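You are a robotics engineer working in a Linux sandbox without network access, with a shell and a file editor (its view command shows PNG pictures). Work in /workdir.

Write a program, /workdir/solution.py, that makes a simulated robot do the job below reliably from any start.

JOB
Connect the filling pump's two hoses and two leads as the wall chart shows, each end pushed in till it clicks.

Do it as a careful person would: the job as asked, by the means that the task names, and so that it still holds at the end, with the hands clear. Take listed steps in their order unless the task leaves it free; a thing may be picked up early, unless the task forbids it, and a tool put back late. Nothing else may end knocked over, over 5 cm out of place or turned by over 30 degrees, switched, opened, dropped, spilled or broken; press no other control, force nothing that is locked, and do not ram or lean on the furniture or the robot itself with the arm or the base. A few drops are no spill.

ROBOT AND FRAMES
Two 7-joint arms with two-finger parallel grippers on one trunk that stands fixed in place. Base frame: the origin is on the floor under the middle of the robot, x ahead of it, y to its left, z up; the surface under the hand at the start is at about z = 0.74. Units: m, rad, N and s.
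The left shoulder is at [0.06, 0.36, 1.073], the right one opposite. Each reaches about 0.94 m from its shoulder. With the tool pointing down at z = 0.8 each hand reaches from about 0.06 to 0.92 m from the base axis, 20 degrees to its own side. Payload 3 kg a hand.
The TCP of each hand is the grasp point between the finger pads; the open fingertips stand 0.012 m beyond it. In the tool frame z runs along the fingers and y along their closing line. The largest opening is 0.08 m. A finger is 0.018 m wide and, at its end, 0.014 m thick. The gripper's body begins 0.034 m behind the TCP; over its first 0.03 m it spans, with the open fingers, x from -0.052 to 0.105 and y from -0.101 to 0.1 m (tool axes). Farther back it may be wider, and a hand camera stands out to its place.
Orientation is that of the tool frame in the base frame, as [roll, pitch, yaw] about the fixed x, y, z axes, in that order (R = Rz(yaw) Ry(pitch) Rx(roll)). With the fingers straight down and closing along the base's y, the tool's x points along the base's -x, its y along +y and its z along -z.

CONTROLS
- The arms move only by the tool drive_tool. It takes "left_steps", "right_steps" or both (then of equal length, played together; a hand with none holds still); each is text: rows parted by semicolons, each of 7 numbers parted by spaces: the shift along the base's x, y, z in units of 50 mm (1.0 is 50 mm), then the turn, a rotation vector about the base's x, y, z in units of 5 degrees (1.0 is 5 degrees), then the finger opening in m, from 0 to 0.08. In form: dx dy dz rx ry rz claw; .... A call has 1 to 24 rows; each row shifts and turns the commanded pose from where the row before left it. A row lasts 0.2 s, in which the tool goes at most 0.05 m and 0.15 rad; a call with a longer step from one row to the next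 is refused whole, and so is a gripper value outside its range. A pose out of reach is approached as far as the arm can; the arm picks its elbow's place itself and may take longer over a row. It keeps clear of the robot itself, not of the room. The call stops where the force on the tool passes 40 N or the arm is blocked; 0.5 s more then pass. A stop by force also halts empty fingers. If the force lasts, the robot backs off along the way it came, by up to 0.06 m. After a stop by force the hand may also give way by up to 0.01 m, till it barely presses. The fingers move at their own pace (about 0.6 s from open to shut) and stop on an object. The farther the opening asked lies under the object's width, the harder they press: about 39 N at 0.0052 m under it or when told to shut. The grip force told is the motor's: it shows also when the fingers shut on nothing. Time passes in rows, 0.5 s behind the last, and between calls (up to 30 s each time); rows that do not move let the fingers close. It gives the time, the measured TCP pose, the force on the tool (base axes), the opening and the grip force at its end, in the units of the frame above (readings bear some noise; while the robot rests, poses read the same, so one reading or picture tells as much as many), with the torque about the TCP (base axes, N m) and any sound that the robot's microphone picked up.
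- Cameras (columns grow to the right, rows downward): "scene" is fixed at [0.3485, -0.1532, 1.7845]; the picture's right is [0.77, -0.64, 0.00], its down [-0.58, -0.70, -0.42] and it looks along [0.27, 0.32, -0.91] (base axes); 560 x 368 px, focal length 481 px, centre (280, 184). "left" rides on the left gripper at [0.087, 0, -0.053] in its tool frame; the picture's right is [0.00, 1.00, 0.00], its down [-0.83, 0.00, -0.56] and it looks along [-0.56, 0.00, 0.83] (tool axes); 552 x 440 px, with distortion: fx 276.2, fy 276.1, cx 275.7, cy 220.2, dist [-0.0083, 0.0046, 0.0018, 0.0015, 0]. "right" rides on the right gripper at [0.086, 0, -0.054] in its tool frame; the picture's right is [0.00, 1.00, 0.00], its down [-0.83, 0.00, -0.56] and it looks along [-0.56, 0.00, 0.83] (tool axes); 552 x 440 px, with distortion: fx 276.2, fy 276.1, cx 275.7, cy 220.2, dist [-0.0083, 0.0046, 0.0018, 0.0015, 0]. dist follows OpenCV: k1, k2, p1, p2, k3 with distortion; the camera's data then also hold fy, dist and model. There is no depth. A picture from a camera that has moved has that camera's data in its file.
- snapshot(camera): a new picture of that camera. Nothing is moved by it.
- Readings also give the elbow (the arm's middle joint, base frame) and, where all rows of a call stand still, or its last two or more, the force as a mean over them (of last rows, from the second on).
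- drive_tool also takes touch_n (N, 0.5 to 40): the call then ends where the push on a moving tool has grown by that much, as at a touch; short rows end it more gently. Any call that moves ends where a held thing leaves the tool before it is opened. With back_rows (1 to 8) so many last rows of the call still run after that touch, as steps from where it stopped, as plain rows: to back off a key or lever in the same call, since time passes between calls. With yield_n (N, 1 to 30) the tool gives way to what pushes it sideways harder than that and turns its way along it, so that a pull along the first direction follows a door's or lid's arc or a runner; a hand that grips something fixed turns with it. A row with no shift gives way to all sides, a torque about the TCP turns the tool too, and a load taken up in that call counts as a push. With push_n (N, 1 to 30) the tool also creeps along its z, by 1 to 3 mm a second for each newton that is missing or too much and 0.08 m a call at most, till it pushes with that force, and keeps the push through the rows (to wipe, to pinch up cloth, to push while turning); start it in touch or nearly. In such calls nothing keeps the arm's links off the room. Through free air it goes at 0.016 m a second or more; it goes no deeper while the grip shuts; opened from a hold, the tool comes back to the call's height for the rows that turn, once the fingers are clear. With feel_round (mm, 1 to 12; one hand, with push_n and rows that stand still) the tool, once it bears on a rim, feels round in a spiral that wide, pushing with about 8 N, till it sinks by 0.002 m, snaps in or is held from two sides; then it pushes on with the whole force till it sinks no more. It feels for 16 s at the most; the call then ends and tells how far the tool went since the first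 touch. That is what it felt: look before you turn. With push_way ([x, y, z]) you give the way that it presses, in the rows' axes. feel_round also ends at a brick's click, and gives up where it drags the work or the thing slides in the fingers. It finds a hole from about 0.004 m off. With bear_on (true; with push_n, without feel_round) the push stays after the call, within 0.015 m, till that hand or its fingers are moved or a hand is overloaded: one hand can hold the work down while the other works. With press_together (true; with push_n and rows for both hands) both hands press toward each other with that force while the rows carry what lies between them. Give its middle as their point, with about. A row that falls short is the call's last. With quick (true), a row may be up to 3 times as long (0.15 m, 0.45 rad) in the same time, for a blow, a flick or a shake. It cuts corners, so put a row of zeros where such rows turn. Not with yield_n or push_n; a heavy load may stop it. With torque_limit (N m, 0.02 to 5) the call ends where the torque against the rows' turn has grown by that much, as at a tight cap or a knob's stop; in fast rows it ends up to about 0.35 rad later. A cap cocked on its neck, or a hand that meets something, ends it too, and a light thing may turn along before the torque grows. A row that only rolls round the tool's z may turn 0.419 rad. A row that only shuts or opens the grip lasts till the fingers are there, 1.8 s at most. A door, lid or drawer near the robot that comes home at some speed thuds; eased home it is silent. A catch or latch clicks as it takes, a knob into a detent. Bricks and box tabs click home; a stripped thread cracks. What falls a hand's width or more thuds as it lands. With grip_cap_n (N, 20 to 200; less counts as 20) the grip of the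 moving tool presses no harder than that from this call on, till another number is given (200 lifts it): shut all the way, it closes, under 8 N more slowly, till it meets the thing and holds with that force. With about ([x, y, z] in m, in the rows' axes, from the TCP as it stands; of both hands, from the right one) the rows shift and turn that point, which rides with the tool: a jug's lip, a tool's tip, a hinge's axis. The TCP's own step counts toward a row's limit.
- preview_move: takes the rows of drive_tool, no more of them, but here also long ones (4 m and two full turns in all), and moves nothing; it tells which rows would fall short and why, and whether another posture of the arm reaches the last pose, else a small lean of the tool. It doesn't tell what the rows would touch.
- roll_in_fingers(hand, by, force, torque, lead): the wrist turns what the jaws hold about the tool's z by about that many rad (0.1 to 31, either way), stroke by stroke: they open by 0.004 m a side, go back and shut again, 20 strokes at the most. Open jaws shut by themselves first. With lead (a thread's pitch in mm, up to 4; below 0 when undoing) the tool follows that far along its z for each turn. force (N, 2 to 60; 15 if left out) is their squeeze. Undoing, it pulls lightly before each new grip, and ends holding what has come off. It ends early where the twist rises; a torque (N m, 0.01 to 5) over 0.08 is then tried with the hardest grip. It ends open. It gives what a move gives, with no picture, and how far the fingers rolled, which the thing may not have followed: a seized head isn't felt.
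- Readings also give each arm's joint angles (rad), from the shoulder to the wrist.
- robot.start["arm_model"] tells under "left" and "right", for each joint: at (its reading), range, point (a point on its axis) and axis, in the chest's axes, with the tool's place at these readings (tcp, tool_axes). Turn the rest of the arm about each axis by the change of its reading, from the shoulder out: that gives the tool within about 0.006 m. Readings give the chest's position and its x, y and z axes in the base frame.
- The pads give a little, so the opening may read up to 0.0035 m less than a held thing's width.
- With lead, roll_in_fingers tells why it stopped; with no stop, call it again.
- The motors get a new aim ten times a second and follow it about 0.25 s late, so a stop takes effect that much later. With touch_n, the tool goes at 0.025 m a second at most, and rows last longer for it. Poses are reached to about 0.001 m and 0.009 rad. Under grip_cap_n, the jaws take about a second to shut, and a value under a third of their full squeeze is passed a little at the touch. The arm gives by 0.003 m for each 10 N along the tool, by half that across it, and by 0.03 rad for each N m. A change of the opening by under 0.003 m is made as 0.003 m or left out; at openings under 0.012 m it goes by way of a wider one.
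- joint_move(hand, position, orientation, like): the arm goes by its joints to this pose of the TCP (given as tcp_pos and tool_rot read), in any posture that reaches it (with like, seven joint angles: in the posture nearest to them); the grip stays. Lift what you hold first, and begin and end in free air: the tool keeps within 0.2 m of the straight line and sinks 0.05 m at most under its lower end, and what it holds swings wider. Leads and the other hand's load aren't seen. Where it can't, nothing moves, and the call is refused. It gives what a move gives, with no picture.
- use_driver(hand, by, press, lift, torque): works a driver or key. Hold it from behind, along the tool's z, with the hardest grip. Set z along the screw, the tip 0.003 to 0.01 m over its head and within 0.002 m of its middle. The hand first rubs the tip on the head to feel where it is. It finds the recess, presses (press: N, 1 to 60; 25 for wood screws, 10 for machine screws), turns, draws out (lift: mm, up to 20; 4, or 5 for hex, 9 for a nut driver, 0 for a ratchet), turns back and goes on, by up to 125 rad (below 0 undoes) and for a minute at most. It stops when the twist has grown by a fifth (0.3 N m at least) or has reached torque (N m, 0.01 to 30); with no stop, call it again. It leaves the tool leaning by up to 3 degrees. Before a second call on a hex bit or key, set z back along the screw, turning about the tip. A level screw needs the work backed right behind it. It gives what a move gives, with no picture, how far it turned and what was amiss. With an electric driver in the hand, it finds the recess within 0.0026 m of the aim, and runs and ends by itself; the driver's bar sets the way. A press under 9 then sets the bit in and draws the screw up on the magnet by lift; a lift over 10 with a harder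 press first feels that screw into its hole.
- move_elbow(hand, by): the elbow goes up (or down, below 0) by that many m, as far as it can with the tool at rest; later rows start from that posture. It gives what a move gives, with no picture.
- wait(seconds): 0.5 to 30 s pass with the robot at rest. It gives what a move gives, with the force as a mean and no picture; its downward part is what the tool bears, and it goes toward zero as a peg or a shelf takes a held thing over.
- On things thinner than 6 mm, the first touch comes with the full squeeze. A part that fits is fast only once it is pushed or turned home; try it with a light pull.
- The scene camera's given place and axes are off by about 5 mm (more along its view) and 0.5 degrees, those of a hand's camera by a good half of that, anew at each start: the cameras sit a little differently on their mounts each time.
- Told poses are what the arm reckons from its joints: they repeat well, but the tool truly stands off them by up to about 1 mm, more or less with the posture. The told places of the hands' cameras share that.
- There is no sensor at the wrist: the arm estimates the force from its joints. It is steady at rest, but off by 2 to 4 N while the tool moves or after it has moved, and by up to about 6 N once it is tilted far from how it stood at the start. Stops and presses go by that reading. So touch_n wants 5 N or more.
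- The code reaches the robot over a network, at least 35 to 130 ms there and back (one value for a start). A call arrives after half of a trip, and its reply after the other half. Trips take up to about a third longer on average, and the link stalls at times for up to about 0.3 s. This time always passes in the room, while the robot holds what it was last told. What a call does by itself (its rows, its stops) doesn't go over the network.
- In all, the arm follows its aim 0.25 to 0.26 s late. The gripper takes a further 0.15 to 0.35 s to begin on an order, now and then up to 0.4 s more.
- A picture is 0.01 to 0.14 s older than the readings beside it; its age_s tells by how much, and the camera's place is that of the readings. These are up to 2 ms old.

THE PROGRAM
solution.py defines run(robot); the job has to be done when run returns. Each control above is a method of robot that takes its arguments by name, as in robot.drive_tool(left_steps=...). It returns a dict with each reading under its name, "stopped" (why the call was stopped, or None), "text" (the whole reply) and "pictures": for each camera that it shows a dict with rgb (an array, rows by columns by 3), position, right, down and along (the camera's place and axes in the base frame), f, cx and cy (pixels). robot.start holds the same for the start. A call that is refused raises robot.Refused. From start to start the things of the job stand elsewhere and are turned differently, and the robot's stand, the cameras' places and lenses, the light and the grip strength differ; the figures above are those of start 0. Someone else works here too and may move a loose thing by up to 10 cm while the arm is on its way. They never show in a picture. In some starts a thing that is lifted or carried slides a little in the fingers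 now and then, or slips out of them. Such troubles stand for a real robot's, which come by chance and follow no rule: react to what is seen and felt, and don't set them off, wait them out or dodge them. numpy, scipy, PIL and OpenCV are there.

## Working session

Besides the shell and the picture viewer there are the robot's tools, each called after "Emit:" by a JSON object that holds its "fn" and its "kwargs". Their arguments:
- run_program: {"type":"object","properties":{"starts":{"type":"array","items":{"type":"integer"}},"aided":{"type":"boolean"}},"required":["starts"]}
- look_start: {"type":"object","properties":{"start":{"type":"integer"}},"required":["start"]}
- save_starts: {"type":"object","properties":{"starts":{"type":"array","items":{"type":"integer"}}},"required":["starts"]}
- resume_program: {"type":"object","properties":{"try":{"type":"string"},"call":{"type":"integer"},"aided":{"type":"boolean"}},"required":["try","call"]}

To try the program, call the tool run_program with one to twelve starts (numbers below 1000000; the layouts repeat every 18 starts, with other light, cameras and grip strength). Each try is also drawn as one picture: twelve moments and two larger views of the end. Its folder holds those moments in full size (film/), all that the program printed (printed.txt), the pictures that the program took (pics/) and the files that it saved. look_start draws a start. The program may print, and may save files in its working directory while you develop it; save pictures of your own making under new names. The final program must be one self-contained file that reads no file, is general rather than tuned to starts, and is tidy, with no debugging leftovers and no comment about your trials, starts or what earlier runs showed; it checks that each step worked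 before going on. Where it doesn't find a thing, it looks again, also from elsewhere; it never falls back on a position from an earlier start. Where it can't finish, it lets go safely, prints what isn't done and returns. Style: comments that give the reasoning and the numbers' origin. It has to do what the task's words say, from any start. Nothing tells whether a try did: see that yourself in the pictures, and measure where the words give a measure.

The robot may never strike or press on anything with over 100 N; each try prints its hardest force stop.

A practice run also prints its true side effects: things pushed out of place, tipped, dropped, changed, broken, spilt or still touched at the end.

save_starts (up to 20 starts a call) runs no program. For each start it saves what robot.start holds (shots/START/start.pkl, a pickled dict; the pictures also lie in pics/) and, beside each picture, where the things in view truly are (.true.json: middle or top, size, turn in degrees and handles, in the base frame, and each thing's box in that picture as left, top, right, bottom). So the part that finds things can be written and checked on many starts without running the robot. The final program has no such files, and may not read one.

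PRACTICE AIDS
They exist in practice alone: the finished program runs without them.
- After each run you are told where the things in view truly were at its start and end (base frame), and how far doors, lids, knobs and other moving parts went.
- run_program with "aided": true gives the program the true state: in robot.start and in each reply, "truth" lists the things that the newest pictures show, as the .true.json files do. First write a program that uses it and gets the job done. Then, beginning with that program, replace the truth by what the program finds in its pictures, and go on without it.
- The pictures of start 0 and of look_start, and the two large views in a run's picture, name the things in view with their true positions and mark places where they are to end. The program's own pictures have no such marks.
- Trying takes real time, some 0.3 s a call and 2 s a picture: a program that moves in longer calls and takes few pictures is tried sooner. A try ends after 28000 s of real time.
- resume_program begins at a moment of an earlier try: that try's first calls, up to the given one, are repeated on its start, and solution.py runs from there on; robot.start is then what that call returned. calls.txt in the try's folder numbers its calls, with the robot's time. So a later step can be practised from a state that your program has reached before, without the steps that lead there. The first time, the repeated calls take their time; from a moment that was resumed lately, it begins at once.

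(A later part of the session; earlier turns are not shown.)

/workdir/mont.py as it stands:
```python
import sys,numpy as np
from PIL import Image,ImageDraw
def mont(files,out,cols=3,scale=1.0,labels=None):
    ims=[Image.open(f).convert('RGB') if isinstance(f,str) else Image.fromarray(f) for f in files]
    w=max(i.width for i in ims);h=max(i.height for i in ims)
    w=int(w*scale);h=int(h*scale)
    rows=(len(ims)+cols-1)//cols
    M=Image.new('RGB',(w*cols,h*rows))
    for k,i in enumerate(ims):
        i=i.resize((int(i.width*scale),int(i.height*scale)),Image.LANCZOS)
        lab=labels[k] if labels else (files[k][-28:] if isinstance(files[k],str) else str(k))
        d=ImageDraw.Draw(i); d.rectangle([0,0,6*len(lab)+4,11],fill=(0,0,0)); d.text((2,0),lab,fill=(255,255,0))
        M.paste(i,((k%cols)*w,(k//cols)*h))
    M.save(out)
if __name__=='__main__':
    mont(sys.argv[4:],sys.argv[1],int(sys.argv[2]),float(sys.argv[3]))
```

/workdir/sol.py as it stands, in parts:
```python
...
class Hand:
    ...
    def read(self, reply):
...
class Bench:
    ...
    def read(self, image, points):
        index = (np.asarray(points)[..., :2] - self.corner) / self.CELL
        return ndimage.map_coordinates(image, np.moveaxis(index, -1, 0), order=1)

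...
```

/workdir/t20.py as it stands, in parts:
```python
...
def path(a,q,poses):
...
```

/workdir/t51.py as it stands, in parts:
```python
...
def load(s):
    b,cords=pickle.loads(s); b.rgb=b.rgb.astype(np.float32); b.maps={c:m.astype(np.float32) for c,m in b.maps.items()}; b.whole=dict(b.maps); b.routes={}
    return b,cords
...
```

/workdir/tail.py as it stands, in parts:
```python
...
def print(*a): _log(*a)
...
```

Emit:
{"fn": "run_program", "kwargs": {"starts": [4321,4322,4323,4324,4325,4326,4327,4328,4329,4330,4331,4332]}}

```text
start 4321: the program ran to its end; ended at 796 s after 491 calls; force stops 1, the hardest at 40 N; side effects: none; picture: runs/031_start4321/film.png
truly, at the start (base frame, m): blue hose middle [0.457, 0.138, 0.744]; blue coupling middle [0.448, 0.421, 0.748], turned -161.0 degrees; blue coupling middle [0.468, -0.145, 0.748], turned -119.0 degrees; red hose middle [0.576, 0.187, 0.744]; red coupling middle [0.631, 0.465, 0.748], turned -150.0 degrees; red coupling middle [0.521, -0.09, 0.748], turned -36.0 degrees; black lead middle [0.61, 0.149, 0.744]; black plug middle [0.631, 0.336, 0.746], turned 67.0 degrees; black plug middle [0.594, -0.04, 0.746], turned 170.0 degrees; yellow lead middle [0.617, 0.056, 0.744]; yellow plug middle [0.62, 0.247, 0.746], turned -15.0 degrees; yellow plug middle [0.605, -0.134, 0.746], turned 166.0 degrees; white supply can middle [0.751, 0.427, 0.838], turned -90.0 degrees; yellow switch box middle [0.745, -0.097, 0.787], turned -105.0 degrees; power unit middle [0.776, 0.31, 0.785], turned -90.0 degrees; nozzle stand middle [0.731, -0.229, 0.853], turned -90.0 degrees
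truly, at the end (base frame, m): blue hose middle [0.584, 0.287, 0.764]; blue coupling middle [0.715, 0.427, 0.79], turned 130.0 degrees; blue coupling middle [0.715, 0.134, 0.79], turned -70.0 degrees; red hose middle [0.582, -0.071, 0.765]; red coupling middle [0.715, 0.076, 0.79], turned -87.0 degrees; red coupling middle [0.706, -0.229, 0.79], turned -126.0 degrees; black lead middle [0.615, 0.25, 0.767]; black plug middle [0.711, 0.31, 0.79], turned 90.0 degrees; black plug middle [0.712, 0.192, 0.79], turned 89.0 degrees; yellow lead middle [0.616, -0.036, 0.765]; yellow plug middle [0.714, 0.018, 0.79], turned 140.0 degrees; yellow plug middle [0.714, -0.101, 0.79], turned 95.0 degrees; tester spray middle [0.376, -0.702, 0.779], turned -90.0 degrees; yellow cloth middle [0.529, -0.498, 0.758], its own corners [[0.488, -0.56, 0.743], [0.463, -0.434, 0.764], [0.56, -0.522, 0.782], [0.589, -0.623, 0.742]], 27% lying open; white tester jar middle [0.496, -0.732, 0.766], turned -90.0 degrees; teal balm jar middle [0.531, 0.756, 0.757], turned 170.0 degrees
yellow lead: lifting it clear of the others
yellow lead: taking a plug to start box SIGNAL
yellow lead: clicked into start box SIGNAL
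yellow lead: taking a plug to pump SWITCH
yellow lead: clicked into pump SWITCH
black lead: lifting it clear of the others
black lead: taking a plug to 12 V unit DC
black lead: clicked into 12 V unit DC
black lead: taking a plug to pump POWER
black lead: clicked into pump POWER
blue hose: taking a plug to can OUTLET
blue hose: clicked into can OUTLET
blue hose: taking a plug to pump IN
blue hose: clicked into pump IN
red hose: lifting it clear of the others
red hose: taking a plug to nozzle INLET
red hose: clicked into nozzle INLET
red hose: taking a plug to pump OUT
red hose: clicked into pump OUT

start 4322: the program ran to its end; ended at 877 s after 528 calls; force stops 1, the hardest at 40 N; side effects: none; picture: runs/031_start4322/film.png
truly, at the start (base frame, m): blue hose middle [0.553, 0.194, 0.744]; blue coupling middle [0.508, 0.472, 0.748], turned -147.0 degrees; blue coupling middle [0.593, -0.086, 0.748], turned 96.0 degrees; red hose middle [0.56, 0.04, 0.745]; red coupling middle [0.63, 0.314, 0.748], turned 85.0 degrees; red coupling middle [0.505, -0.238, 0.748], turned -19.0 degrees; black lead middle [0.589, 0.215, 0.745]; black plug middle [0.614, 0.403, 0.746], turned -13.0 degrees; black plug middle [0.538, 0.035, 0.748], turned 68.0 degrees; yellow lead middle [0.583, -0.017, 0.745]; yellow plug middle [0.517, 0.162, 0.747], turned 118.0 degrees; yellow plug middle [0.631, -0.203, 0.746], turned 20.0 degrees; white supply can middle [0.751, 0.434, 0.838], turned -86.0 degrees; power unit middle [0.755, 0.307, 0.785], turned -88.0 degrees; yellow switch box middle [0.721, -0.09, 0.787], turned -103.0 degrees; nozzle stand middle [0.756, -0.217, 0.853], turned -91.0 degrees
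truly, at the end (base frame, m): blue hose middle [0.585, 0.289, 0.764]; blue coupling middle [0.715, 0.434, 0.79], turned 122.0 degrees; blue coupling middle [0.715, 0.134, 0.79], turned -88.0 degrees; red hose middle [0.584, -0.068, 0.767]; red coupling middle [0.715, 0.076, 0.79], turned -90.0 degrees; red coupling middle [0.715, -0.217, 0.79], turned -90.0 degrees; black lead middle [0.616, 0.25, 0.766]; black plug middle [0.711, 0.307, 0.791], turned 2.0 degrees; black plug middle [0.712, 0.192, 0.79], turned 90.0 degrees; yellow lead middle [0.607, -0.024, 0.766]; yellow plug middle [0.714, 0.018, 0.79], turned 94.0 degrees; yellow plug middle [0.695, -0.084, 0.79], turned -126.0 degrees; tester spray middle [0.376, -0.702, 0.779], turned -90.0 degrees; yellow cloth middle [0.529, -0.498, 0.758], its own corners [[0.488, -0.56, 0.743], [0.463, -0.434, 0.764], [0.56, -0.522, 0.782], [0.589, -0.623, 0.742]], 27% lying open; white tester jar middle [0.496, -0.732, 0.766], turned -90.0 degrees
yellow lead: lifting it clear of the others
yellow lead: taking a plug to start box SIGNAL
yellow lead: clicked into start box SIGNAL
yellow lead: taking a plug to pump SWITCH
yellow lead: clicked into pump SWITCH
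black lead: lifting it clear of the others
black lead: lifting it clear of the others
black lead: taking a plug to 12 V unit DC
black lead: clicked into 12 V unit DC
black lead: taking a plug to pump POWER
black lead: clicked into pump POWER
red hose: taking a plug to nozzle INLET
red hose: clicked into nozzle INLET
red hose: moving a plug to a free spot
red hose: taking a plug to pump OUT
red hose: clicked into pump OUT
blue hose: lifting it clear of the others
blue hose: taking a plug to can OUTLET
blue hose: clicked into can OUTLET
blue hose: taking a plug to pump IN
blue hose: clicked into pump IN

start 4323: the program ran to its end; ended at 792 s after 486 calls; force stops 1, the hardest at 40 N; side effects: none; picture: runs/031_start4323/film.png
truly, at the start (base frame, m): blue hose middle [0.556, 0.192, 0.744]; blue coupling middle [0.56, 0.474, 0.748], turned -153.0 degrees; blue coupling middle [0.563, -0.091, 0.748], turned -129.0 degrees; red hose middle [0.589, 0.061, 0.744]; red coupling middle [0.583, 0.344, 0.748], turned -150.0 degrees; red coupling middle [0.594, -0.222, 0.748], turned -15.0 degrees; black lead middle [0.526, 0.187, 0.743]; black plug middle [0.525, 0.377, 0.746], turned 56.0 degrees; black plug middle [0.502, 0.001, 0.746], turned 129.0 degrees; yellow lead middle [0.675, 0.002, 0.743]; yellow plug middle [0.687, 0.193, 0.746], turned 30.0 degrees; yellow plug middle [0.663, -0.19, 0.746], turned 66.0 degrees; power unit middle [0.768, 0.346, 0.785], turned -78.0 degrees; white supply can middle [0.79, 0.487, 0.838], turned -93.0 degrees; filling pump middle [0.806, 0.15, 0.817], turned -89.0 degrees
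truly, at the end (base frame, m): blue hose middle [0.637, 0.338, 0.764]; blue coupling middle [0.765, 0.488, 0.79], turned -158.0 degrees; blue coupling middle [0.765, 0.179, 0.79], turned 56.0 degrees; red hose middle [0.635, -0.031, 0.767]; red coupling middle [0.765, 0.121, 0.79], turned -87.0 degrees; red coupling middle [0.765, -0.174, 0.79], turned 147.0 degrees; black lead middle [0.653, 0.29, 0.769]; black plug middle [0.738, 0.341, 0.79], turned 41.0 degrees; black plug middle [0.762, 0.237, 0.79], turned 21.0 degrees; yellow lead middle [0.665, 0.013, 0.767]; yellow plug middle [0.764, 0.063, 0.79], turned 119.0 degrees; yellow plug middle [0.764, -0.05, 0.79], turned -35.0 degrees; tester spray middle [0.426, -0.652, 0.779], turned -90.0 degrees; yellow cloth middle [0.579, -0.448, 0.758], its own corners [[0.537, -0.51, 0.743], [0.513, -0.384, 0.764], [0.61, -0.472, 0.782], [0.639, -0.573, 0.742]], 27% lying open; white tester jar middle [0.546, -0.682, 0.766], turned -90.0 degrees
yellow lead: taking a plug to start box SIGNAL
yellow lead: clicked into start box SIGNAL
yellow lead: taking a plug to pump SWITCH
yellow lead: clicked into pump SWITCH
black lead: moving a plug to a free spot
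black lead: taking a plug to 12 V unit DC
black lead: clicked into 12 V unit DC
black lead: taking a plug to pump POWER
black lead: clicked into pump POWER
blue hose: taking a plug to can OUTLET
blue hose: clicked into can OUTLET
blue hose: taking a plug to pump IN
blue hose: clicked into pump IN
red hose: lifting it clear of the others
red hose: taking a plug to nozzle INLET
red hose: clicked into nozzle INLET
red hose: taking a plug to pump OUT
red hose: clicked into pump OUT

start 4324: the program ran to its end; ended at 789 s after 470 calls; force stops 1, the hardest at 40 N; side effects: none; picture: runs/031_start4324/film.png
truly, at the start (base frame, m): blue hose middle [0.51, 0.173, 0.745]; blue coupling middle [0.538, 0.454, 0.748], turned 90.0 degrees; blue coupling middle [0.486, -0.109, 0.748], turned -35.0 degrees; red hose middle [0.607, 0.013, 0.744]; red coupling middle [0.654, 0.292, 0.748], turned -150.0 degrees; red coupling middle [0.561, -0.267, 0.748], turned -53.0 degrees; black lead middle [0.536, 0.266, 0.743]; black plug middle [0.494, 0.451, 0.746], turned 35.0 degrees; black plug middle [0.592, 0.085, 0.746], turned 49.0 degrees; yellow lead middle [0.568, 0.067, 0.744]; yellow plug middle [0.517, 0.253, 0.746], turned 16.0 degrees; yellow plug middle [0.61, -0.119, 0.747], turned 100.0 degrees; nozzle stand middle [0.762, -0.231, 0.853], turned -85.0 degrees; white supply can middle [0.739, 0.438, 0.838], turned -94.0 degrees; yellow switch box middle [0.776, -0.1, 0.787], turned -90.0 degrees; light switch rocker middle [0.833, 0.2, 1.243], turned to 7.0 degrees (shut -7.0, open 7.0)
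truly, at the end (base frame, m): blue hose middle [0.588, 0.286, 0.764]; blue coupling middle [0.715, 0.441, 0.79], turned -135.0 degrees; blue coupling middle [0.715, 0.125, 0.79], turned 85.0 degrees; red hose middle [0.586, -0.086, 0.767]; red coupling middle [0.715, 0.067, 0.79], turned -73.0 degrees; red coupling middle [0.715, -0.232, 0.79], turned 148.0 degrees; black lead middle [0.617, 0.249, 0.766]; black plug middle [0.71, 0.3, 0.791], turned -4.0 degrees; black plug middle [0.712, 0.183, 0.79], turned -28.0 degrees; yellow lead middle [0.619, -0.028, 0.767]; yellow plug middle [0.714, 0.009, 0.79], turned 174.0 degrees; yellow plug middle [0.714, -0.1, 0.79], turned 90.0 degrees; tester spray middle [0.376, -0.702, 0.779], turned -90.0 degrees; yellow cloth middle [0.529, -0.498, 0.758], its own corners [[0.488, -0.56, 0.743], [0.463, -0.434, 0.764], [0.56, -0.522, 0.782], [0.589, -0.623, 0.742]], 27% lying open; white tester jar middle [0.496, -0.732, 0.766], turned -90.0 degrees
truly, parts that move: light switch rocker turns from -7 (shut) to 7 (open) degrees: 7 at the start, 7 to 7 on the way, 7 at the end
yellow lead: moving a plug to a free spot
yellow lead: taking a plug to start box SIGNAL
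yellow lead: clicked into start box SIGNAL
yellow lead: taking a plug to pump SWITCH
yellow lead: clicked into pump SWITCH
black lead: lifting it clear of the others
black lead: taking a plug to 12 V unit DC
black lead: clicked into 12 V unit DC
black lead: taking a plug to pump POWER
black lead: clicked into pump POWER
blue hose: taking a plug to can OUTLET
blue hose: clicked into can OUTLET
blue hose: taking a plug to pump IN
blue hose: clicked into pump IN
red hose: lifting it clear of the others
red hose: taking a plug to nozzle INLET
red hose: clicked into nozzle INLET
red hose: taking a plug to pump OUT
red hose: clicked into pump OUT

start 4325: the program ran to its end; ended at 745 s after 456 calls; force stops 0; side effects: none; picture: runs/031_start4325/film.png
truly, at the start (base frame, m): blue hose middle [0.442, 0.111, 0.744]; blue coupling middle [0.43, 0.394, 0.748], turned -160.0 degrees; blue coupling middle [0.453, -0.172, 0.748], turned -118.0 degrees; red hose middle [0.553, 0.039, 0.744]; red coupling middle [0.523, 0.32, 0.748], turned -151.0 degrees; red coupling middle [0.584, -0.243, 0.748], turned -9.0 degrees; black lead middle [0.569, 0.245, 0.743]; black plug middle [0.55, 0.433, 0.746], turned 44.0 degrees; black plug middle [0.615, 0.061, 0.746], turned 40.0 degrees; yellow lead middle [0.581, -0.004, 0.743]; yellow plug middle [0.548, 0.185, 0.746], turned 52.0 degrees; yellow plug middle [0.621, -0.191, 0.746], turned 87.0 degrees; light switch rocker middle [0.833, 0.2, 1.243], turned to 7.0 degrees (shut -7.0, open 7.0); white supply can middle [0.761, 0.448, 0.838], turned -89.0 degrees; power unit middle [0.738, 0.308, 0.785], turned -95.0 degrees; nozzle stand middle [0.742, -0.227, 0.853], turned -82.0 degrees
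truly, at the end (base frame, m): blue hose middle [0.588, 0.296, 0.764]; blue coupling middle [0.715, 0.448, 0.79], turned 140.0 degrees; blue coupling middle [0.715, 0.134, 0.79], turned 85.0 degrees; red hose middle [0.586, -0.081, 0.767]; red coupling middle [0.715, 0.076, 0.79], turned 75.0 degrees; red coupling middle [0.715, -0.229, 0.79], turned 179.0 degrees; black lead middle [0.615, 0.258, 0.768]; black plug middle [0.712, 0.31, 0.79], turned 150.0 degrees; black plug middle [0.712, 0.192, 0.79], turned 90.0 degrees; yellow lead middle [0.615, -0.024, 0.767]; yellow plug middle [0.714, 0.018, 0.79], turned 118.0 degrees; yellow plug middle [0.714, -0.08, 0.79], turned -85.0 degrees; tester spray middle [0.376, -0.702, 0.779], turned -90.0 degrees; yellow cloth middle [0.529, -0.498, 0.758], its own corners [[0.488, -0.56, 0.743], [0.463, -0.434, 0.764], [0.56, -0.522, 0.782], [0.589, -0.623, 0.742]], 27% lying open; white tester jar middle [0.496, -0.732, 0.766], turned -90.0 degrees; teal balm jar middle [0.531, 0.756, 0.757], turned 170.0 degrees
truly, parts that move: light switch rocker turns from -7 (shut) to 7 (open) degrees: 7 at the start, 7 to 7 on the way, 7 at the end
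yellow lead: taking a plug to start box SIGNAL
yellow lead: clicked into start box SIGNAL
yellow lead: moving a plug to a free spot
yellow lead: taking a plug to pump SWITCH
yellow lead: clicked into pump SWITCH
black lead: taking a plug to 12 V unit DC
black lead: clicked into 12 V unit DC
black lead: taking a plug to pump POWER
black lead: clicked into pump POWER
blue hose: taking a plug to can OUTLET
blue hose: clicked into can OUTLET
blue hose: taking a plug to pump IN
blue hose: taking a plug to pump IN
blue hose: clicked into pump IN
red hose: lifting it clear of the others
red hose: taking a plug to nozzle INLET
red hose: clicked into nozzle INLET
red hose: taking a plug to pump OUT
red hose: clicked into pump OUT

start 4326: the program ran to its end; ended at 962 s after 559 calls; force stops 0; side effects: none; picture: runs/031_start4326/film.png
truly, at the start (base frame, m): blue hose middle [0.569, 0.209, 0.745]; blue coupling middle [0.506, 0.485, 0.748], turned -150.0 degrees; blue coupling middle [0.634, -0.066, 0.748], turned -121.0 degrees; red hose middle [0.598, 0.264, 0.747]; red coupling middle [0.552, 0.541, 0.748], turned 7.0 degrees; red coupling middle [0.695, 0.0, 0.752], turned -153.0 degrees; black lead middle [0.586, 0.272, 0.743]; black plug middle [0.637, 0.455, 0.746], turned -138.0 degrees; black plug middle [0.534, 0.089, 0.746], turned -66.0 degrees; yellow lead middle [0.681, 0.087, 0.743]; yellow plug middle [0.687, 0.279, 0.746], turned 33.0 degrees; yellow plug middle [0.676, -0.105, 0.746], turned 29.0 degrees; white supply can middle [0.747, 0.535, 0.838], turned -86.0 degrees; power unit middle [0.778, 0.397, 0.785], turned -85.0 degrees; yellow switch box middle [0.801, 0.006, 0.787], turned -83.0 degrees
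truly, at the end (base frame, m): blue hose middle [0.613, 0.384, 0.764]; blue coupling middle [0.72, 0.534, 0.79], turned 21.0 degrees; blue coupling middle [0.765, 0.237, 0.79], turned 88.0 degrees; red hose middle [0.637, 0.029, 0.765]; red coupling middle [0.765, 0.179, 0.79], turned -90.0 degrees; red coupling middle [0.765, -0.126, 0.79], turned -90.0 degrees; black lead middle [0.658, 0.35, 0.766]; black plug middle [0.747, 0.396, 0.791], turned 15.0 degrees; black plug middle [0.761, 0.294, 0.79], turned 88.0 degrees; yellow lead middle [0.667, 0.069, 0.765]; yellow plug middle [0.764, 0.121, 0.79], turned -111.0 degrees; yellow plug middle [0.764, 0.002, 0.79], turned 124.0 degrees; tester spray middle [0.426, -0.602, 0.779], turned -90.0 degrees; white tester jar middle [0.546, -0.632, 0.766], turned -90.0 degrees; yellow cloth middle [0.579, -0.398, 0.758], its own corners [[0.538, -0.46, 0.743], [0.513, -0.334, 0.764], [0.61, -0.422, 0.782], [0.639, -0.523, 0.742]], 27% lying open
yellow lead: lifting it clear of the others
yellow lead: taking a plug to start box SIGNAL
yellow lead: clicked into start box SIGNAL
yellow lead: taking a plug to pump SWITCH
yellow lead: clicked into pump SWITCH
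black lead: lifting it clear of the others
black lead: taking a plug to 12 V unit DC
black lead: clicked into 12 V unit DC
black lead: taking a plug to pump POWER
black lead: clicked into pump POWER
red hose: taking a plug to nozzle INLET
red hose: clicked into nozzle INLET
red hose: moving a plug to a free spot
red hose: taking a plug to pump OUT
red hose: clicked into pump OUT
blue hose: lifting it clear of the others
blue hose: taking a plug to can OUTLET
blue hose: clicked into can OUTLET
blue hose: taking a plug to pump IN
blue hose: clicked into pump IN

start 4327: the program ran to its end; ended at 980 s after 563 calls; force stops 0; side effects: none; picture: runs/031_start4327/film.png
truly, at the start (base frame, m): blue hose middle [0.623, 0.176, 0.745]; blue coupling middle [0.589, 0.456, 0.748], turned -166.0 degrees; blue coupling middle [0.691, -0.098, 0.748], turned -41.0 degrees; red hose middle [0.598, 0.031, 0.744]; red coupling middle [0.567, 0.313, 0.748], turned -86.0 degrees; red coupling middle [0.638, -0.249, 0.748], turned -10.0 degrees; black lead middle [0.631, 0.237, 0.744]; black plug middle [0.659, 0.424, 0.746], turned -1.0 degrees; black plug middle [0.581, 0.056, 0.753], turned -156.0 degrees; yellow lead middle [0.659, 0.037, 0.745]; yellow plug middle [0.711, 0.219, 0.746], turned -11.0 degrees; yellow plug middle [0.647, -0.153, 0.746], turned -174.0 degrees; yellow switch box middle [0.773, -0.092, 0.787], turned -93.0 degrees; nozzle stand middle [0.775, -0.228, 0.853], turned -84.0 degrees; white supply can middle [0.776, 0.438, 0.838], turned -88.0 degrees
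truly, at the end (base frame, m): blue hose middle [0.631, 0.286, 0.764]; blue coupling middle [0.754, 0.437, 0.79], turned -13.0 degrees; blue coupling middle [0.765, 0.13, 0.79], turned 53.0 degrees; red hose middle [0.627, -0.075, 0.765]; red coupling middle [0.765, 0.071, 0.79], turned 158.0 degrees; red coupling middle [0.748, -0.231, 0.79], turned -148.0 degrees; black lead middle [0.667, 0.255, 0.766]; black plug middle [0.761, 0.31, 0.79], turned -27.0 degrees; black plug middle [0.762, 0.187, 0.79], turned 74.0 degrees; yellow lead middle [0.657, -0.031, 0.767]; yellow plug middle [0.764, 0.014, 0.79], turned -92.0 degrees; yellow plug middle [0.745, -0.092, 0.79], turned -91.0 degrees; tester spray middle [0.426, -0.702, 0.779], turned -90.0 degrees; yellow cloth middle [0.579, -0.498, 0.758], its own corners [[0.537, -0.56, 0.743], [0.513, -0.434, 0.764], [0.61, -0.522, 0.782], [0.639, -0.623, 0.742]], 27% lying open; white tester jar middle [0.546, -0.732, 0.766], turned -90.0 degrees; teal balm jar middle [0.581, 0.756, 0.757], turned 170.0 degrees
truly, parts that move: light switch rocker turns from -7 (shut) to 7 (open) degrees: 7 at the start, 7 to 7 on the way, 7 at the end
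yellow lead: moving a plug to a free spot
yellow lead: taking a plug to start box SIGNAL
yellow lead: clicked into start box SIGNAL
yellow lead: taking a plug to pump SWITCH
yellow lead: clicked into pump SWITCH
black lead: lifting it clear of the others
black lead: taking a plug to 12 V unit DC
black lead: clicked into 12 V unit DC
black lead: taking a plug to pump POWER
black lead: clicked into pump POWER
blue hose: lifting it clear of the others
blue hose: taking a plug to can OUTLET
blue hose: clicked into can OUTLET
blue hose: taking a plug to pump IN
blue hose: clicked into pump IN
red hose: lifting it clear of the others
red hose: taking a plug to nozzle INLET
red hose: clicked into nozzle INLET
red hose: taking a plug to pump OUT
red hose: clicked into pump OUT

start 4328: the program ran to its end; ended at 938 s after 573 calls; force stops 0; side effects: none; picture: runs/031_start4328/film.png
truly, at the start (base frame, m): blue hose middle [0.49, 0.197, 0.744]; blue coupling middle [0.548, 0.473, 0.748], turned -163.0 degrees; blue coupling middle [0.456, -0.084, 0.748], turned -111.0 degrees; red hose middle [0.535, 0.172, 0.746]; red coupling middle [0.434, 0.431, 0.749], turned -146.0 degrees; red coupling middle [0.563, -0.107, 0.749], turned 1.0 degrees; black lead middle [0.567, 0.23, 0.743]; black plug middle [0.571, 0.42, 0.746], turned 23.0 degrees; black plug middle [0.579, 0.041, 0.746], turned -133.0 degrees; yellow lead middle [0.607, -0.02, 0.743]; yellow plug middle [0.599, 0.172, 0.746], turned 33.0 degrees; yellow plug middle [0.616, -0.211, 0.746], turned 63.0 degrees; white supply can middle [0.764, 0.427, 0.838], turned -90.0 degrees; yellow switch box middle [0.738, -0.095, 0.787], turned -85.0 degrees; power unit middle [0.776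, 0.31, 0.785], turned -90.0 degrees
truly, at the end (base frame, m): blue hose middle [0.584, 0.286, 0.764]; blue coupling middle [0.715, 0.427, 0.79], turned -175.0 degrees; blue coupling middle [0.715, 0.134, 0.79], turned 89.0 degrees; red hose middle [0.583, -0.074, 0.768]; red coupling middle [0.715, 0.076, 0.79], turned 90.0 degrees; red coupling middle [0.715, -0.224, 0.79], turned 89.0 degrees; black lead middle [0.617, 0.254, 0.766]; black plug middle [0.712, 0.31, 0.79], turned -71.0 degrees; black plug middle [0.712, 0.192, 0.79], turned 84.0 degrees; yellow lead middle [0.616, -0.034, 0.765]; yellow plug middle [0.714, 0.018, 0.79], turned 96.0 degrees; yellow plug middle [0.714, -0.097, 0.79], turned 97.0 degrees; tester spray middle [0.376, -0.702, 0.779], turned -90.0 degrees; yellow cloth middle [0.529, -0.498, 0.758], its own corners [[0.487, -0.56, 0.743], [0.463, -0.434, 0.764], [0.56, -0.522, 0.782], [0.589, -0.623, 0.742]], 27% lying open; white tester jar middle [0.496, -0.732, 0.766], turned -90.0 degrees; teal balm jar middle [0.531, 0.756, 0.757], turned 170.0 degrees
yellow lead: moving a plug to a free spot
black lead: lifting it clear of the others
black lead: taking a plug to 12 V unit DC
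black lead: clicked into 12 V unit DC
black lead: moving a plug to a free spot
black lead: taking a plug to pump POWER
black lead: clicked into pump POWER
yellow lead: lifting it clear of the others
yellow lead: taking a plug to start box SIGNAL
yellow lead: clicked into start box SIGNAL
yellow lead: moving a plug to a free spot
yellow lead: taking a plug to pump SWITCH
yellow lead: clicked into pump SWITCH
blue hose: lifting it clear of the others
blue hose: taking a plug to can OUTLET
blue hose: clicked into can OUTLET
blue hose: taking a plug to pump IN
blue hose: clicked into pump IN
red hose: moving a plug to a free spot
red hose: taking a plug to nozzle INLET
red hose: clicked into nozzle INLET
red hose: taking a plug to pump OUT
red hose: clicked into pump OUT

start 4329: the program ran to its end; ended at 762 s after 487 calls; force stops 0; side effects: none; picture: runs/031_start4329/film.png
truly, at the start (base frame, m): blue hose middle [0.455, 0.113, 0.744]; blue coupling middle [0.466, 0.396, 0.748], turned -165.0 degrees; blue coupling middle [0.444, -0.17, 0.748], turned -123.0 degrees; red hose middle [0.499, 0.13, 0.744]; red coupling middle [0.501, 0.413, 0.748], turned -151.0 degrees; red coupling middle [0.497, -0.153, 0.748], turned -17.0 degrees; black lead middle [0.617, 0.214, 0.743]; black plug middle [0.572, 0.398, 0.746], turned 49.0 degrees; black plug middle [0.662, 0.029, 0.746], turned 49.0 degrees; yellow lead middle [0.58, 0.035, 0.744]; yellow plug middle [0.62, 0.223, 0.751], turned -146.0 degrees; yellow plug middle [0.542, -0.153, 0.746], turned 20.0 degrees; yellow switch box middle [0.739, -0.084, 0.787], turned -92.0 degrees; nozzle stand middle [0.76, -0.233, 0.853], turned -93.0 degrees; filling pump middle [0.776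, 0.105, 0.817], turned -90.0 degrees; power unit middle [0.714, 0.294, 0.785], turned -89.0 degrees
truly, at the end (base frame, m): blue hose middle [0.586, 0.29, 0.764]; blue coupling middle [0.715, 0.436, 0.79], turned -111.0 degrees; blue coupling middle [0.715, 0.134, 0.79], turned -53.0 degrees; red hose middle [0.586, -0.074, 0.764]; red coupling middle [0.715, 0.076, 0.79], turned 129.0 degrees; black lead middle [0.602, 0.244, 0.768]; black plug middle [0.685, 0.293, 0.79], turned -8.0 degrees; black plug middle [0.712, 0.192, 0.79], turned 90.0 degrees; yellow lead middle [0.615, -0.026, 0.767]; yellow plug middle [0.714, 0.018, 0.79], turned -130.0 degrees; yellow plug middle [0.714, -0.083, 0.79], turned -66.0 degrees; tester spray middle [0.376, -0.702, 0.779], turned -90.0 degrees; yellow cloth middle [0.529, -0.498, 0.758], its own corners [[0.487, -0.56, 0.743], [0.463, -0.434, 0.764], [0.56, -0.522, 0.782], [0.589, -0.623, 0.742]], 27% lying open; white tester jar middle [0.496, -0.732, 0.766], turned -90.0 degrees; teal balm jar middle [0.531, 0.756, 0.757], turned 170.0 degrees
yellow lead: taking a plug to start box SIGNAL
yellow lead: clicked into start box SIGNAL
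yellow lead: moving a plug to a free spot
yellow lead: taking a plug to pump SWITCH
yellow lead: clicked into pump SWITCH
black lead: taking a plug to 12 V unit DC
black lead: clicked into 12 V unit DC
black lead: moving a plug to a free spot
black lead: taking a plug to pump POWER
black lead: clicked into pump POWER
blue hose: taking a plug to can OUTLET
blue hose: taking a plug to can OUTLET
blue hose: taking a plug to can OUTLET
blue hose: clicked into can OUTLET
blue hose: taking a plug to pump IN
blue hose: clicked into pump IN
red hose: taking a plug to nozzle INLET
red hose: clicked into nozzle INLET
red hose: taking a plug to pump OUT
red hose: clicked into pump OUT

start 4330: the program ran to its end; ended at 880 s after 519 calls; force stops 1, the hardest at 40 N; side effects: none; picture: runs/031_start4330/film.png
truly, at the start (base frame, m): blue hose middle [0.469, 0.27, 0.744]; blue coupling middle [0.468, 0.553, 0.748], turned -162.0 degrees; blue coupling middle [0.47, -0.013, 0.748], turned -121.0 degrees; red hose middle [0.577, 0.219, 0.745]; red coupling middle [0.61, 0.5, 0.748], turned 94.0 degrees; red coupling middle [0.539, -0.062, 0.748], turned -16.0 degrees; black lead middle [0.593, 0.344, 0.743]; black plug middle [0.525, 0.521, 0.746], turned 58.0 degrees; black plug middle [0.66, 0.167, 0.746], turned -110.0 degrees; yellow lead middle [0.633, 0.069, 0.743]; yellow plug middle [0.644, 0.26, 0.747], turned 73.0 degrees; yellow plug middle [0.636, -0.122, 0.746], turned 94.0 degrees; white supply can middle [0.741, 0.541, 0.838], turned -96.0 degrees
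truly, at the end (base frame, m): blue hose middle [0.587, 0.393, 0.764]; blue coupling middle [0.715, 0.543, 0.79], turned -142.0 degrees; blue coupling middle [0.715, 0.234, 0.79], turned 53.0 degrees; red hose middle [0.577, 0.03, 0.764]; red coupling middle [0.715, 0.176, 0.79], turned 133.0 degrees; red coupling middle [0.697, -0.128, 0.79], turned 145.0 degrees; black lead middle [0.617, 0.362, 0.766]; black plug middle [0.711, 0.419, 0.79], turned -31.0 degrees; black plug middle [0.712, 0.292, 0.79], turned 90.0 degrees; yellow lead middle [0.615, 0.064, 0.767]; yellow plug middle [0.714, 0.118, 0.79], turned 107.0 degrees; yellow plug middle [0.714, 0.0, 0.79], turned -37.0 degrees; tester spray middle [0.376, -0.602, 0.779], turned -90.0 degrees; white tester jar middle [0.496, -0.632, 0.766], turned -90.0 degrees; yellow cloth middle [0.529, -0.398, 0.758], its own corners [[0.487, -0.46, 0.743], [0.463, -0.334, 0.764], [0.56, -0.422, 0.782], [0.589, -0.523, 0.742]], 27% lying open
yellow lead: moving a plug to a free spot
yellow lead: taking a plug to start box SIGNAL
yellow lead: clicked into start box SIGNAL
yellow lead: taking a plug to pump SWITCH
yellow lead: clicked into pump SWITCH
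black lead: lifting it clear of the others
black lead: taking a plug to 12 V unit DC
black lead: clicked into 12 V unit DC
black lead: moving a plug to a free spot
black lead: taking a plug to pump POWER
black lead: clicked into pump POWER
blue hose: taking a plug to can OUTLET
blue hose: clicked into can OUTLET
blue hose: taking a plug to pump IN
blue hose: clicked into pump IN
red hose: lifting it clear of the others
red hose: taking a plug to nozzle INLET
red hose: clicked into nozzle INLET
red hose: taking a plug to pump OUT
red hose: clicked into pump OUT

start 4331: the program ran to its end; ended at 857 s after 538 calls; force stops 0; side effects: none; picture: runs/031_start4331/film.png
truly, at the start (base frame, m): blue hose middle [0.456, 0.162, 0.744]; blue coupling middle [0.443, 0.445, 0.748], turned -160.0 degrees; blue coupling middle [0.469, -0.121, 0.748], turned -118.0 degrees; red hose middle [0.531, 0.097, 0.744]; red coupling middle [0.502, 0.378, 0.748], turned -144.0 degrees; red coupling middle [0.561, -0.185, 0.748], turned -11.0 degrees; black lead middle [0.631, 0.17, 0.744]; black plug middle [0.597, 0.354, 0.746], turned 156.0 degrees; black plug middle [0.658, -0.014, 0.746], turned 171.0 degrees; yellow lead middle [0.615, 0.144, 0.743]; yellow plug middle [0.661, 0.329, 0.746], turned 13.0 degrees; yellow plug middle [0.567, -0.042, 0.746], turned 22.0 degrees; nozzle stand middle [0.759, -0.179, 0.853], turned -95.0 degrees; yellow switch box middle [0.749, -0.041, 0.787], turned -94.0 degrees; filling pump middle [0.776, 0.155, 0.817], turned -90.0 degrees
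truly, at the end (base frame, m): blue hose middle [0.585, 0.339, 0.764]; blue coupling middle [0.715, 0.485, 0.79], turned 146.0 degrees; blue coupling middle [0.715, 0.184, 0.79], turned -84.0 degrees; red hose middle [0.585, -0.022, 0.764]; red coupling middle [0.715, 0.126, 0.79], turned -99.0 degrees; red coupling middle [0.715, -0.177, 0.79], turned 28.0 degrees; black lead middle [0.616, 0.307, 0.767]; black plug middle [0.712, 0.36, 0.79], turned 54.0 degrees; black plug middle [0.712, 0.242, 0.79], turned 90.0 degrees; yellow lead middle [0.616, 0.028, 0.766]; yellow plug middle [0.714, 0.068, 0.79], turned 94.0 degrees; yellow plug middle [0.714, -0.04, 0.79], turned 89.0 degrees; tester spray middle [0.376, -0.652, 0.779], turned -90.0 degrees; yellow cloth middle [0.529, -0.448, 0.758], its own corners [[0.487, -0.51, 0.743], [0.463, -0.384, 0.764], [0.56, -0.472, 0.782], [0.589, -0.573, 0.742]], 27% lying open; white tester jar middle [0.496, -0.682, 0.766], turned -90.0 degrees
black lead: taking a plug to 12 V unit DC
black lead: clicked into 12 V unit DC
black lead: moving a plug to a free spot
black lead: taking a plug to pump POWER
black lead: clicked into pump POWER
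yellow lead: lifting it clear of the others
yellow lead: moving a plug to a free spot
yellow lead: moving a plug to a free spot
yellow lead: taking a plug to start box SIGNAL
yellow lead: clicked into start box SIGNAL
yellow lead: moving a plug to a free spot
yellow lead: taking a plug to pump SWITCH
yellow lead: clicked into pump SWITCH
blue hose: taking a plug to can OUTLET
blue hose: clicked into can OUTLET
blue hose: taking a plug to pump IN
blue hose: clicked into pump IN
red hose: lifting it clear of the others
red hose: taking a plug to nozzle INLET
red hose: clicked into nozzle INLET
red hose: taking a plug to pump OUT
red hose: clicked into pump OUT

start 4332: the program ran to its end; ended at 842 s after 512 calls; force stops 0; side effects: none; picture: runs/031_start4332/film.png
truly, at the start (base frame, m): blue hose middle [0.664, 0.233, 0.745]; blue coupling middle [0.619, 0.512, 0.748], turned -151.0 degrees; blue coupling middle [0.719, -0.045, 0.748], turned 105.0 degrees; red hose middle [0.585, 0.219, 0.744]; red coupling middle [0.557, 0.501, 0.748], turned -139.0 degrees; red coupling middle [0.613, -0.063, 0.748], turned -71.0 degrees; black lead middle [0.617, 0.207, 0.743]; black plug middle [0.549, 0.38, 0.747], turned 125.0 degrees; black plug middle [0.618, 0.023, 0.746], turned 3.0 degrees; yellow lead middle [0.689, 0.024, 0.743]; yellow plug middle [0.69, 0.216, 0.746], turned 27.0 degrees; yellow plug middle [0.685, -0.168, 0.746], turned 42.0 degrees; nozzle stand middle [0.847, -0.183, 0.853], turned -89.0 degrees; yellow switch box middle [0.846, -0.041, 0.787], turned -78.0 degrees; power unit middle [0.836, 0.37, 0.785], turned -83.0 degrees; white supply can middle [0.841, 0.496, 0.838], turned -92.0 degrees
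truly, at the end (base frame, m): blue hose middle [0.687, 0.344, 0.763]; blue coupling middle [0.815, 0.496, 0.79], turned 136.0 degrees; blue coupling middle [0.815, 0.184, 0.79], turned 79.0 degrees; red hose middle [0.686, -0.024, 0.764]; red coupling middle [0.815, 0.126, 0.79], turned 126.0 degrees; red coupling middle [0.815, -0.183, 0.79], turned 45.0 degrees; black lead middle [0.716, 0.311, 0.768]; black plug middle [0.811, 0.368, 0.791], turned -5.0 degrees; black plug middle [0.812, 0.242, 0.79], turned 90.0 degrees; yellow lead middle [0.717, 0.022, 0.765]; yellow plug middle [0.814, 0.068, 0.79], turned 101.0 degrees; yellow plug middle [0.814, -0.041, 0.79], turned 82.0 degrees; tester spray middle [0.476, -0.652, 0.779], turned -90.0 degrees; white tester jar middle [0.596, -0.682, 0.766], turned -90.0 degrees; yellow cloth middle [0.629, -0.448, 0.758], its own corners [[0.588, -0.51, 0.743], [0.563, -0.384, 0.764], [0.66, -0.472, 0.782], [0.689, -0.573, 0.742]], 27% lying open
black lead: moving a plug to a free spot
black lead: moving a plug to a free spot
black lead: taking a plug to 12 V unit DC
black lead: clicked into 12 V unit DC
black lead: moving a plug to a free spot
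black lead: taking a plug to pump POWER
black lead: clicked into pump POWER
yellow lead: lifting it clear of the others
yellow lead: taking a plug to start box SIGNAL
yellow lead: clicked into start box SIGNAL
yellow lead: taking a plug to pump SWITCH
yellow lead: clicked into pump SWITCH
red hose: taking a plug to nozzle INLET
red hose: clicked into nozzle INLET
red hose: taking a plug to pump OUT
red hose: clicked into pump OUT
blue hose: lifting it clear of the others
blue hose: taking a plug to can OUTLET
blue hose: clicked into can OUTLET
blue hose: taking a plug to pump IN
blue hose: clicked into pump IN
```

```bash
cd /workdir && cat > t60.py <<'EOF'
import sys,glob,json,os,re,numpy as np
run=sys.argv[1]
fs=sorted(glob.glob(f'runs/{run}/pics/*.json'),key=lambda f:int(os.path.basename(f).split('_')[0]))
prev=None
for f in fs:
    d=json.load(open(f)); p=np.array(d['position']); a=np.array(d['along'])
    if p[2]<0.99: print(os.path.basename(f)[:-5],np.round(p,3),np.round(a,2))
EOF
python3 t60.py 031_start4329 | sed -n '1,200p' | awk '{printf "%s | ", $0; if (NR%2==0) print ""}' | tail -32
```

```text
009_left [0.479 0.32  0.973] [ 0.86 -0.   -0.51] | 010_right [ 0.48  -0.118  0.972] [ 0.86  0.   -0.51] | 
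012_left [0.481 0.2   0.974] [ 0.86  0.   -0.52] | 013_right [ 0.479 -0.239  0.972] [ 0.86 -0.   -0.51] | 
069_left [0.479 0.56  0.973] [ 0.86 -0.   -0.51] | 070_right [0.479 0.122 0.973] [ 0.86 -0.   -0.51] | 
072_left [0.479 0.439 0.972] [ 0.86  0.   -0.52] | 073_right [0.48  0.    0.972] [ 0.86 -0.   -0.51] | 
075_left [0.48  0.319 0.973] [ 0.86  0.   -0.51] | 076_right [ 0.48  -0.12   0.974] [ 0.85 -0.   -0.52] | 
078_left [0.48  0.2   0.972] [ 0.86 -0.   -0.51] | 079_right [ 0.479 -0.238  0.972] [ 0.86 -0.01 -0.51] | 
091_right [ 0.567 -0.031  0.888] [-0.17 -0.88 -0.44] | 093_right [ 0.566 -0.031  0.838] [-0.16 -0.89 -0.43] | 
096_right [ 0.566 -0.032  0.798] [-0.17 -0.88 -0.44] | 106_right [ 0.559 -0.082  0.78 ] [ 0.9   0.   -0.44] | 
134_left [0.64  0.265 0.925] [-0.24 -0.63 -0.74] | 136_left [0.64  0.264 0.874] [-0.25 -0.62 -0.74] | 
138_left [0.64  0.265 0.835] [-0.25 -0.62 -0.74] | 168_left [0.54  0.043 0.888] [ 0.32  0.84 -0.43] | 
170_left [0.539 0.044 0.838] [ 0.33  0.84 -0.44] | 172_left [0.54  0.043 0.798] [ 0.32  0.84 -0.43] | 
182_left [0.559 0.019 0.781] [ 0.9  -0.   -0.43] | 201_left [0.603 0.281 0.889] [-0.21  0.87 -0.44] | 
203_left [0.602 0.281 0.839] [-0.21  0.87 -0.44] | 205_left [0.603 0.281 0.798] [-0.22  0.87 -0.43] | 
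215_left [0.564 0.293 0.781] [ 0.9  -0.01 -0.44] | 234_left [0.558 0.116 0.925] [ 0.56 -0.36 -0.74] | 
236_left [0.557 0.118 0.874] [ 0.57 -0.36 -0.74] | 238_left [0.558 0.117 0.835] [ 0.57 -0.36 -0.74] | 
266_left [0.528 0.188 0.888] [ 0.61 -0.67 -0.43] | 268_left [0.53  0.189 0.839] [ 0.6  -0.67 -0.44] | 
270_left [0.528 0.189 0.798] [ 0.6  -0.67 -0.44] | 281_left [0.563 0.191 0.781] [ 0.9  -0.   -0.44] | 
311_left [0.464 0.272 0.888] [ 0.03  0.9  -0.43] | 313_left [0.464 0.272 0.838] [ 0.03  0.9  -0.43] | 
315_left [0.464 0.271 0.798] [ 0.03  0.9  -0.43] | 335_left [0.49  0.274 0.888] [-0.2   0.88 -0.43] | 
337_left [0.491 0.273 0.839] [-0.2   0.88 -0.43] | 339_left [0.49  0.274 0.798] [-0.2   0.88 -0.43] | 
359_left [0.437 0.276 0.888] [ 0.27  0.86 -0.43] | 361_left [0.438 0.276 0.839] [ 0.27  0.86 -0.43] | 
363_left [0.437 0.276 0.8  ] [ 0.27  0.85 -0.44] | 373_left [0.557 0.436 0.778] [ 0.9   0.   -0.44] | 
399_left [0.448 0.136 0.888] [-0.11 -0.89 -0.44] | 401_left [0.448 0.137 0.839] [-0.11 -0.89 -0.43] | 
403_left [0.447 0.137 0.799] [-0.11 -0.89 -0.43] | 413_left [0.557 0.134 0.781] [ 0.9  -0.01 -0.44] | 
442_right [ 0.5   -0.027  0.889] [ 0.   -0.9  -0.44] | 444_right [ 0.498 -0.026  0.84 ] [ 0.   -0.9  -0.44] | 
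446_right [ 0.5   -0.027  0.797] [-0.   -0.9  -0.43] | 456_right [ 0.558 -0.23   0.781] [ 0.9  -0.   -0.44] | 
481_left [0.49  0.089 0.887] [-0.02  0.9  -0.43] | 483_left [0.489 0.09  0.838] [-0.02  0.9  -0.44] | 
485_left [0.49 0.09 0.8 ] [-0.03  0.9  -0.44] | 494_left [0.557 0.076 0.779] [ 0.9   0.   -0.43] | 
527_left [0.48  0.559 0.973] [ 0.86  0.   -0.51] | 528_right [0.48  0.12  0.974] [ 0.86 -0.   -0.52] | 
530_left [0.479 0.439 0.972] [ 0.86  0.   -0.51] | 531_right [0.479 0.001 0.972] [ 0.86  0.   -0.51] | 
533_left [0.479 0.324 0.973] [ 0.86 -0.   -0.51] | 534_right [ 0.479 -0.115  0.972] [ 0.86 -0.   -0.51] | 
536_left [0.48  0.2   0.973] [ 0.86 -0.   -0.51] | 537_right [ 0.479 -0.239  0.972] [ 0.86  0.   -0.51] | 
```

```bash
cd /workdir && python3 t60.py 031_start4325 | awk '{printf "%s | ", $0; if (NR%2==0) print ""}' | tail -22
```

```text
125_left [0.549 0.109 0.835] [ 0.02  0.67 -0.74] | 154_right [ 0.501 -0.14   0.888] [ 0.08  0.9  -0.43] | 
156_right [ 0.5   -0.14   0.839] [ 0.08  0.9  -0.44] | 158_right [ 0.502 -0.141  0.799] [ 0.08  0.9  -0.44] | 
168_right [0.561 0.018 0.781] [ 0.9  -0.   -0.43] | 190_left [0.558 0.313 0.888] [-0.07  0.9  -0.43] | 
192_left [0.557 0.314 0.838] [-0.06  0.9  -0.44] | 194_left [0.558 0.313 0.799] [-0.06  0.9  -0.43] | 
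204_left [0.564 0.307 0.781] [ 0.9   0.   -0.44] | 233_left [0.556 0.151 0.889] [ 0.45 -0.78 -0.44] | 
235_left [0.556 0.152 0.838] [ 0.45 -0.78 -0.44] | 237_left [0.557 0.152 0.798] [ 0.45 -0.78 -0.44] | 
248_left [0.564 0.19  0.782] [ 0.9  -0.   -0.44] | 276_left [0.435 0.268 0.888] [-0.04  0.9  -0.43] | 
278_left [0.434 0.268 0.839] [-0.04  0.9  -0.44] | 280_left [0.436 0.268 0.798] [-0.04  0.9  -0.43] | 
290_left [0.557 0.447 0.779] [ 0.9   0.   -0.44] | 320_left [0.452 0.148 0.889] [-0.15 -0.89 -0.44] | 
322_left [0.451 0.147 0.838] [-0.15 -0.89 -0.44] | 324_left [0.453 0.149 0.798] [-0.15 -0.89 -0.43] | 
337_left [0.426 0.149 0.889] [ 0.09 -0.9  -0.43] | 339_left [0.425 0.15  0.838] [ 0.09 -0.9  -0.44] | 
341_left [0.425 0.15  0.798] [ 0.08 -0.9  -0.43] | 351_left [0.557 0.134 0.78 ] [ 0.9   0.   -0.43] | 
371_left [ 0.578 -0.11   0.924] [ 0.02 -0.67 -0.74] | 373_left [ 0.579 -0.11   0.874] [ 0.02 -0.68 -0.74] | 
375_left [ 0.578 -0.111  0.834] [ 0.03 -0.67 -0.74] | 406_right [ 0.476 -0.124  0.887] [-0.02 -0.9  -0.43] | 
408_right [ 0.476 -0.125  0.838] [-0.02 -0.9  -0.43] | 410_right [ 0.475 -0.126  0.799] [-0.02 -0.9  -0.44] | 
420_right [ 0.558 -0.23   0.778] [ 0.9   0.   -0.44] | 457_left [0.466 0.078 0.888] [ 0.01  0.9  -0.44] | 
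459_left [0.466 0.078 0.839] [ 0.    0.9  -0.43] | 461_left [0.466 0.078 0.799] [ 0.    0.9  -0.44] | 
471_left [0.557 0.074 0.78 ] [ 0.9   0.   -0.43] | 493_left [0.478 0.561 0.973] [ 0.86  0.   -0.51] | 
494_right [0.48  0.12  0.972] [ 0.86  0.   -0.51] | 496_left [0.479 0.441 0.972] [ 0.86 -0.   -0.51] | 
497_right [0.48  0.001 0.972] [ 0.86 -0.   -0.51] | 499_left [0.48  0.319 0.972] [ 0.86  0.   -0.51] | 
500_right [ 0.48  -0.12   0.974] [ 0.86 -0.   -0.52] | 502_left [0.479 0.199 0.972] [ 0.86 -0.   -0.51] | 
503_right [ 0.48  -0.241  0.972] [ 0.86  0.   -0.51] | 
```

```bash
cd /workdir && P=runs/031_start4329/pics; Q=runs/031_start4325/pics; python3 mont.py v/d.png 3 0.8 $P/315_left.png $P/339_left.png $P/363_left.png $Q/324_left.png $Q/341_left.png $P/537_right.png $P/527_left.png $P/533_left.png $P/534_right.png; python3 - <<'EOF'
for r,a,b in (('031_start4329',283,345),('031_start4325',293,322)):
    L=open(f'/workdir/runs/{r}/calls.txt').read().splitlines()
    print(r,' | '.join(l.replace('drive_tool','d').replace('snapshot','S').replace('joint_move','J') for l in L[a:b]))
EOF
```

```text
031_start4329 284 460.4 s S | 285 460.5 s S | 286 463.0 s d | 287 463.1 s S | 288 463.2 s S | 289 467.3 s d | 290 472.4 s J | 291 474.4 s d | 292 474.4 s S | 293 475.6 s d | 294 475.7 s S | 295 476.9 s d | 296 476.9 s S | 297 478.8 s d | 298 480.1 s d | 299 481.1 s d | 300 482.9 s d | 301 483.9 s d | 302 485.2 s d | 303 486.4 s d | 304 488.0 s d | 305 492.4 s J | 306 495.1 s d | 307 495.2 s S | 308 495.2 s S | 309 497.0 s d | 310 497.1 s S | 311 497.1 s S | 312 501.6 s d | 313 506.9 s J | 314 508.9 s d | 315 509.0 s S | 316 510.1 s d | 317 510.2 s S | 318 511.4 s d | 319 511.4 s S | 320 513.3 s d | 321 515.5 s d | 322 516.3 s d | 323 518.0 s d | 324 519.4 s d | 325 522.0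 s d | 326 523.9 s d | 327 525.1 s d | 328 525.1 s S | 329 526.3 s d | 330 527.1 s d | 331 529.3 s d | 332 530.1 s d | 333 530.8 s d | 334 532.8 s d | 335 533.5 s d | 336 534.3 s d | 337 535.0 s d | 338 537.2 s d | 339 540.2 s d | 340 542.2 s d | 341 542.9 s d | 342 544.5 s d | 343 548.8 s J | 344 550.9 s d | 345 551.0 s S
031_start4325 294 464.4 s J | 295 466.4 s d | 296 466.5 s S | 297 467.8 s d | 298 467.9 s S | 299 468.9 s d | 300 469.0 s S | 301 470.8 s d | 302 473.2 s d | 303 474.0 s d | 304 475.8 s d | 305 477.2 s d | 306 480.2 s d | 307 482.6 s d | 308 483.8 s d | 309 483.9 s S | 310 485.1 s d | 311 485.9 s d | 312 486.8 s d | 313 488.8 s d | 314 491.1 s d | 315 493.2 s d | 316 494.0 s d | 317 495.8 s d | 318 499.5 s J | 319 502.3 s d | 320 502.4 s S | 321 502.5 s S | 322 505.1 s d
```

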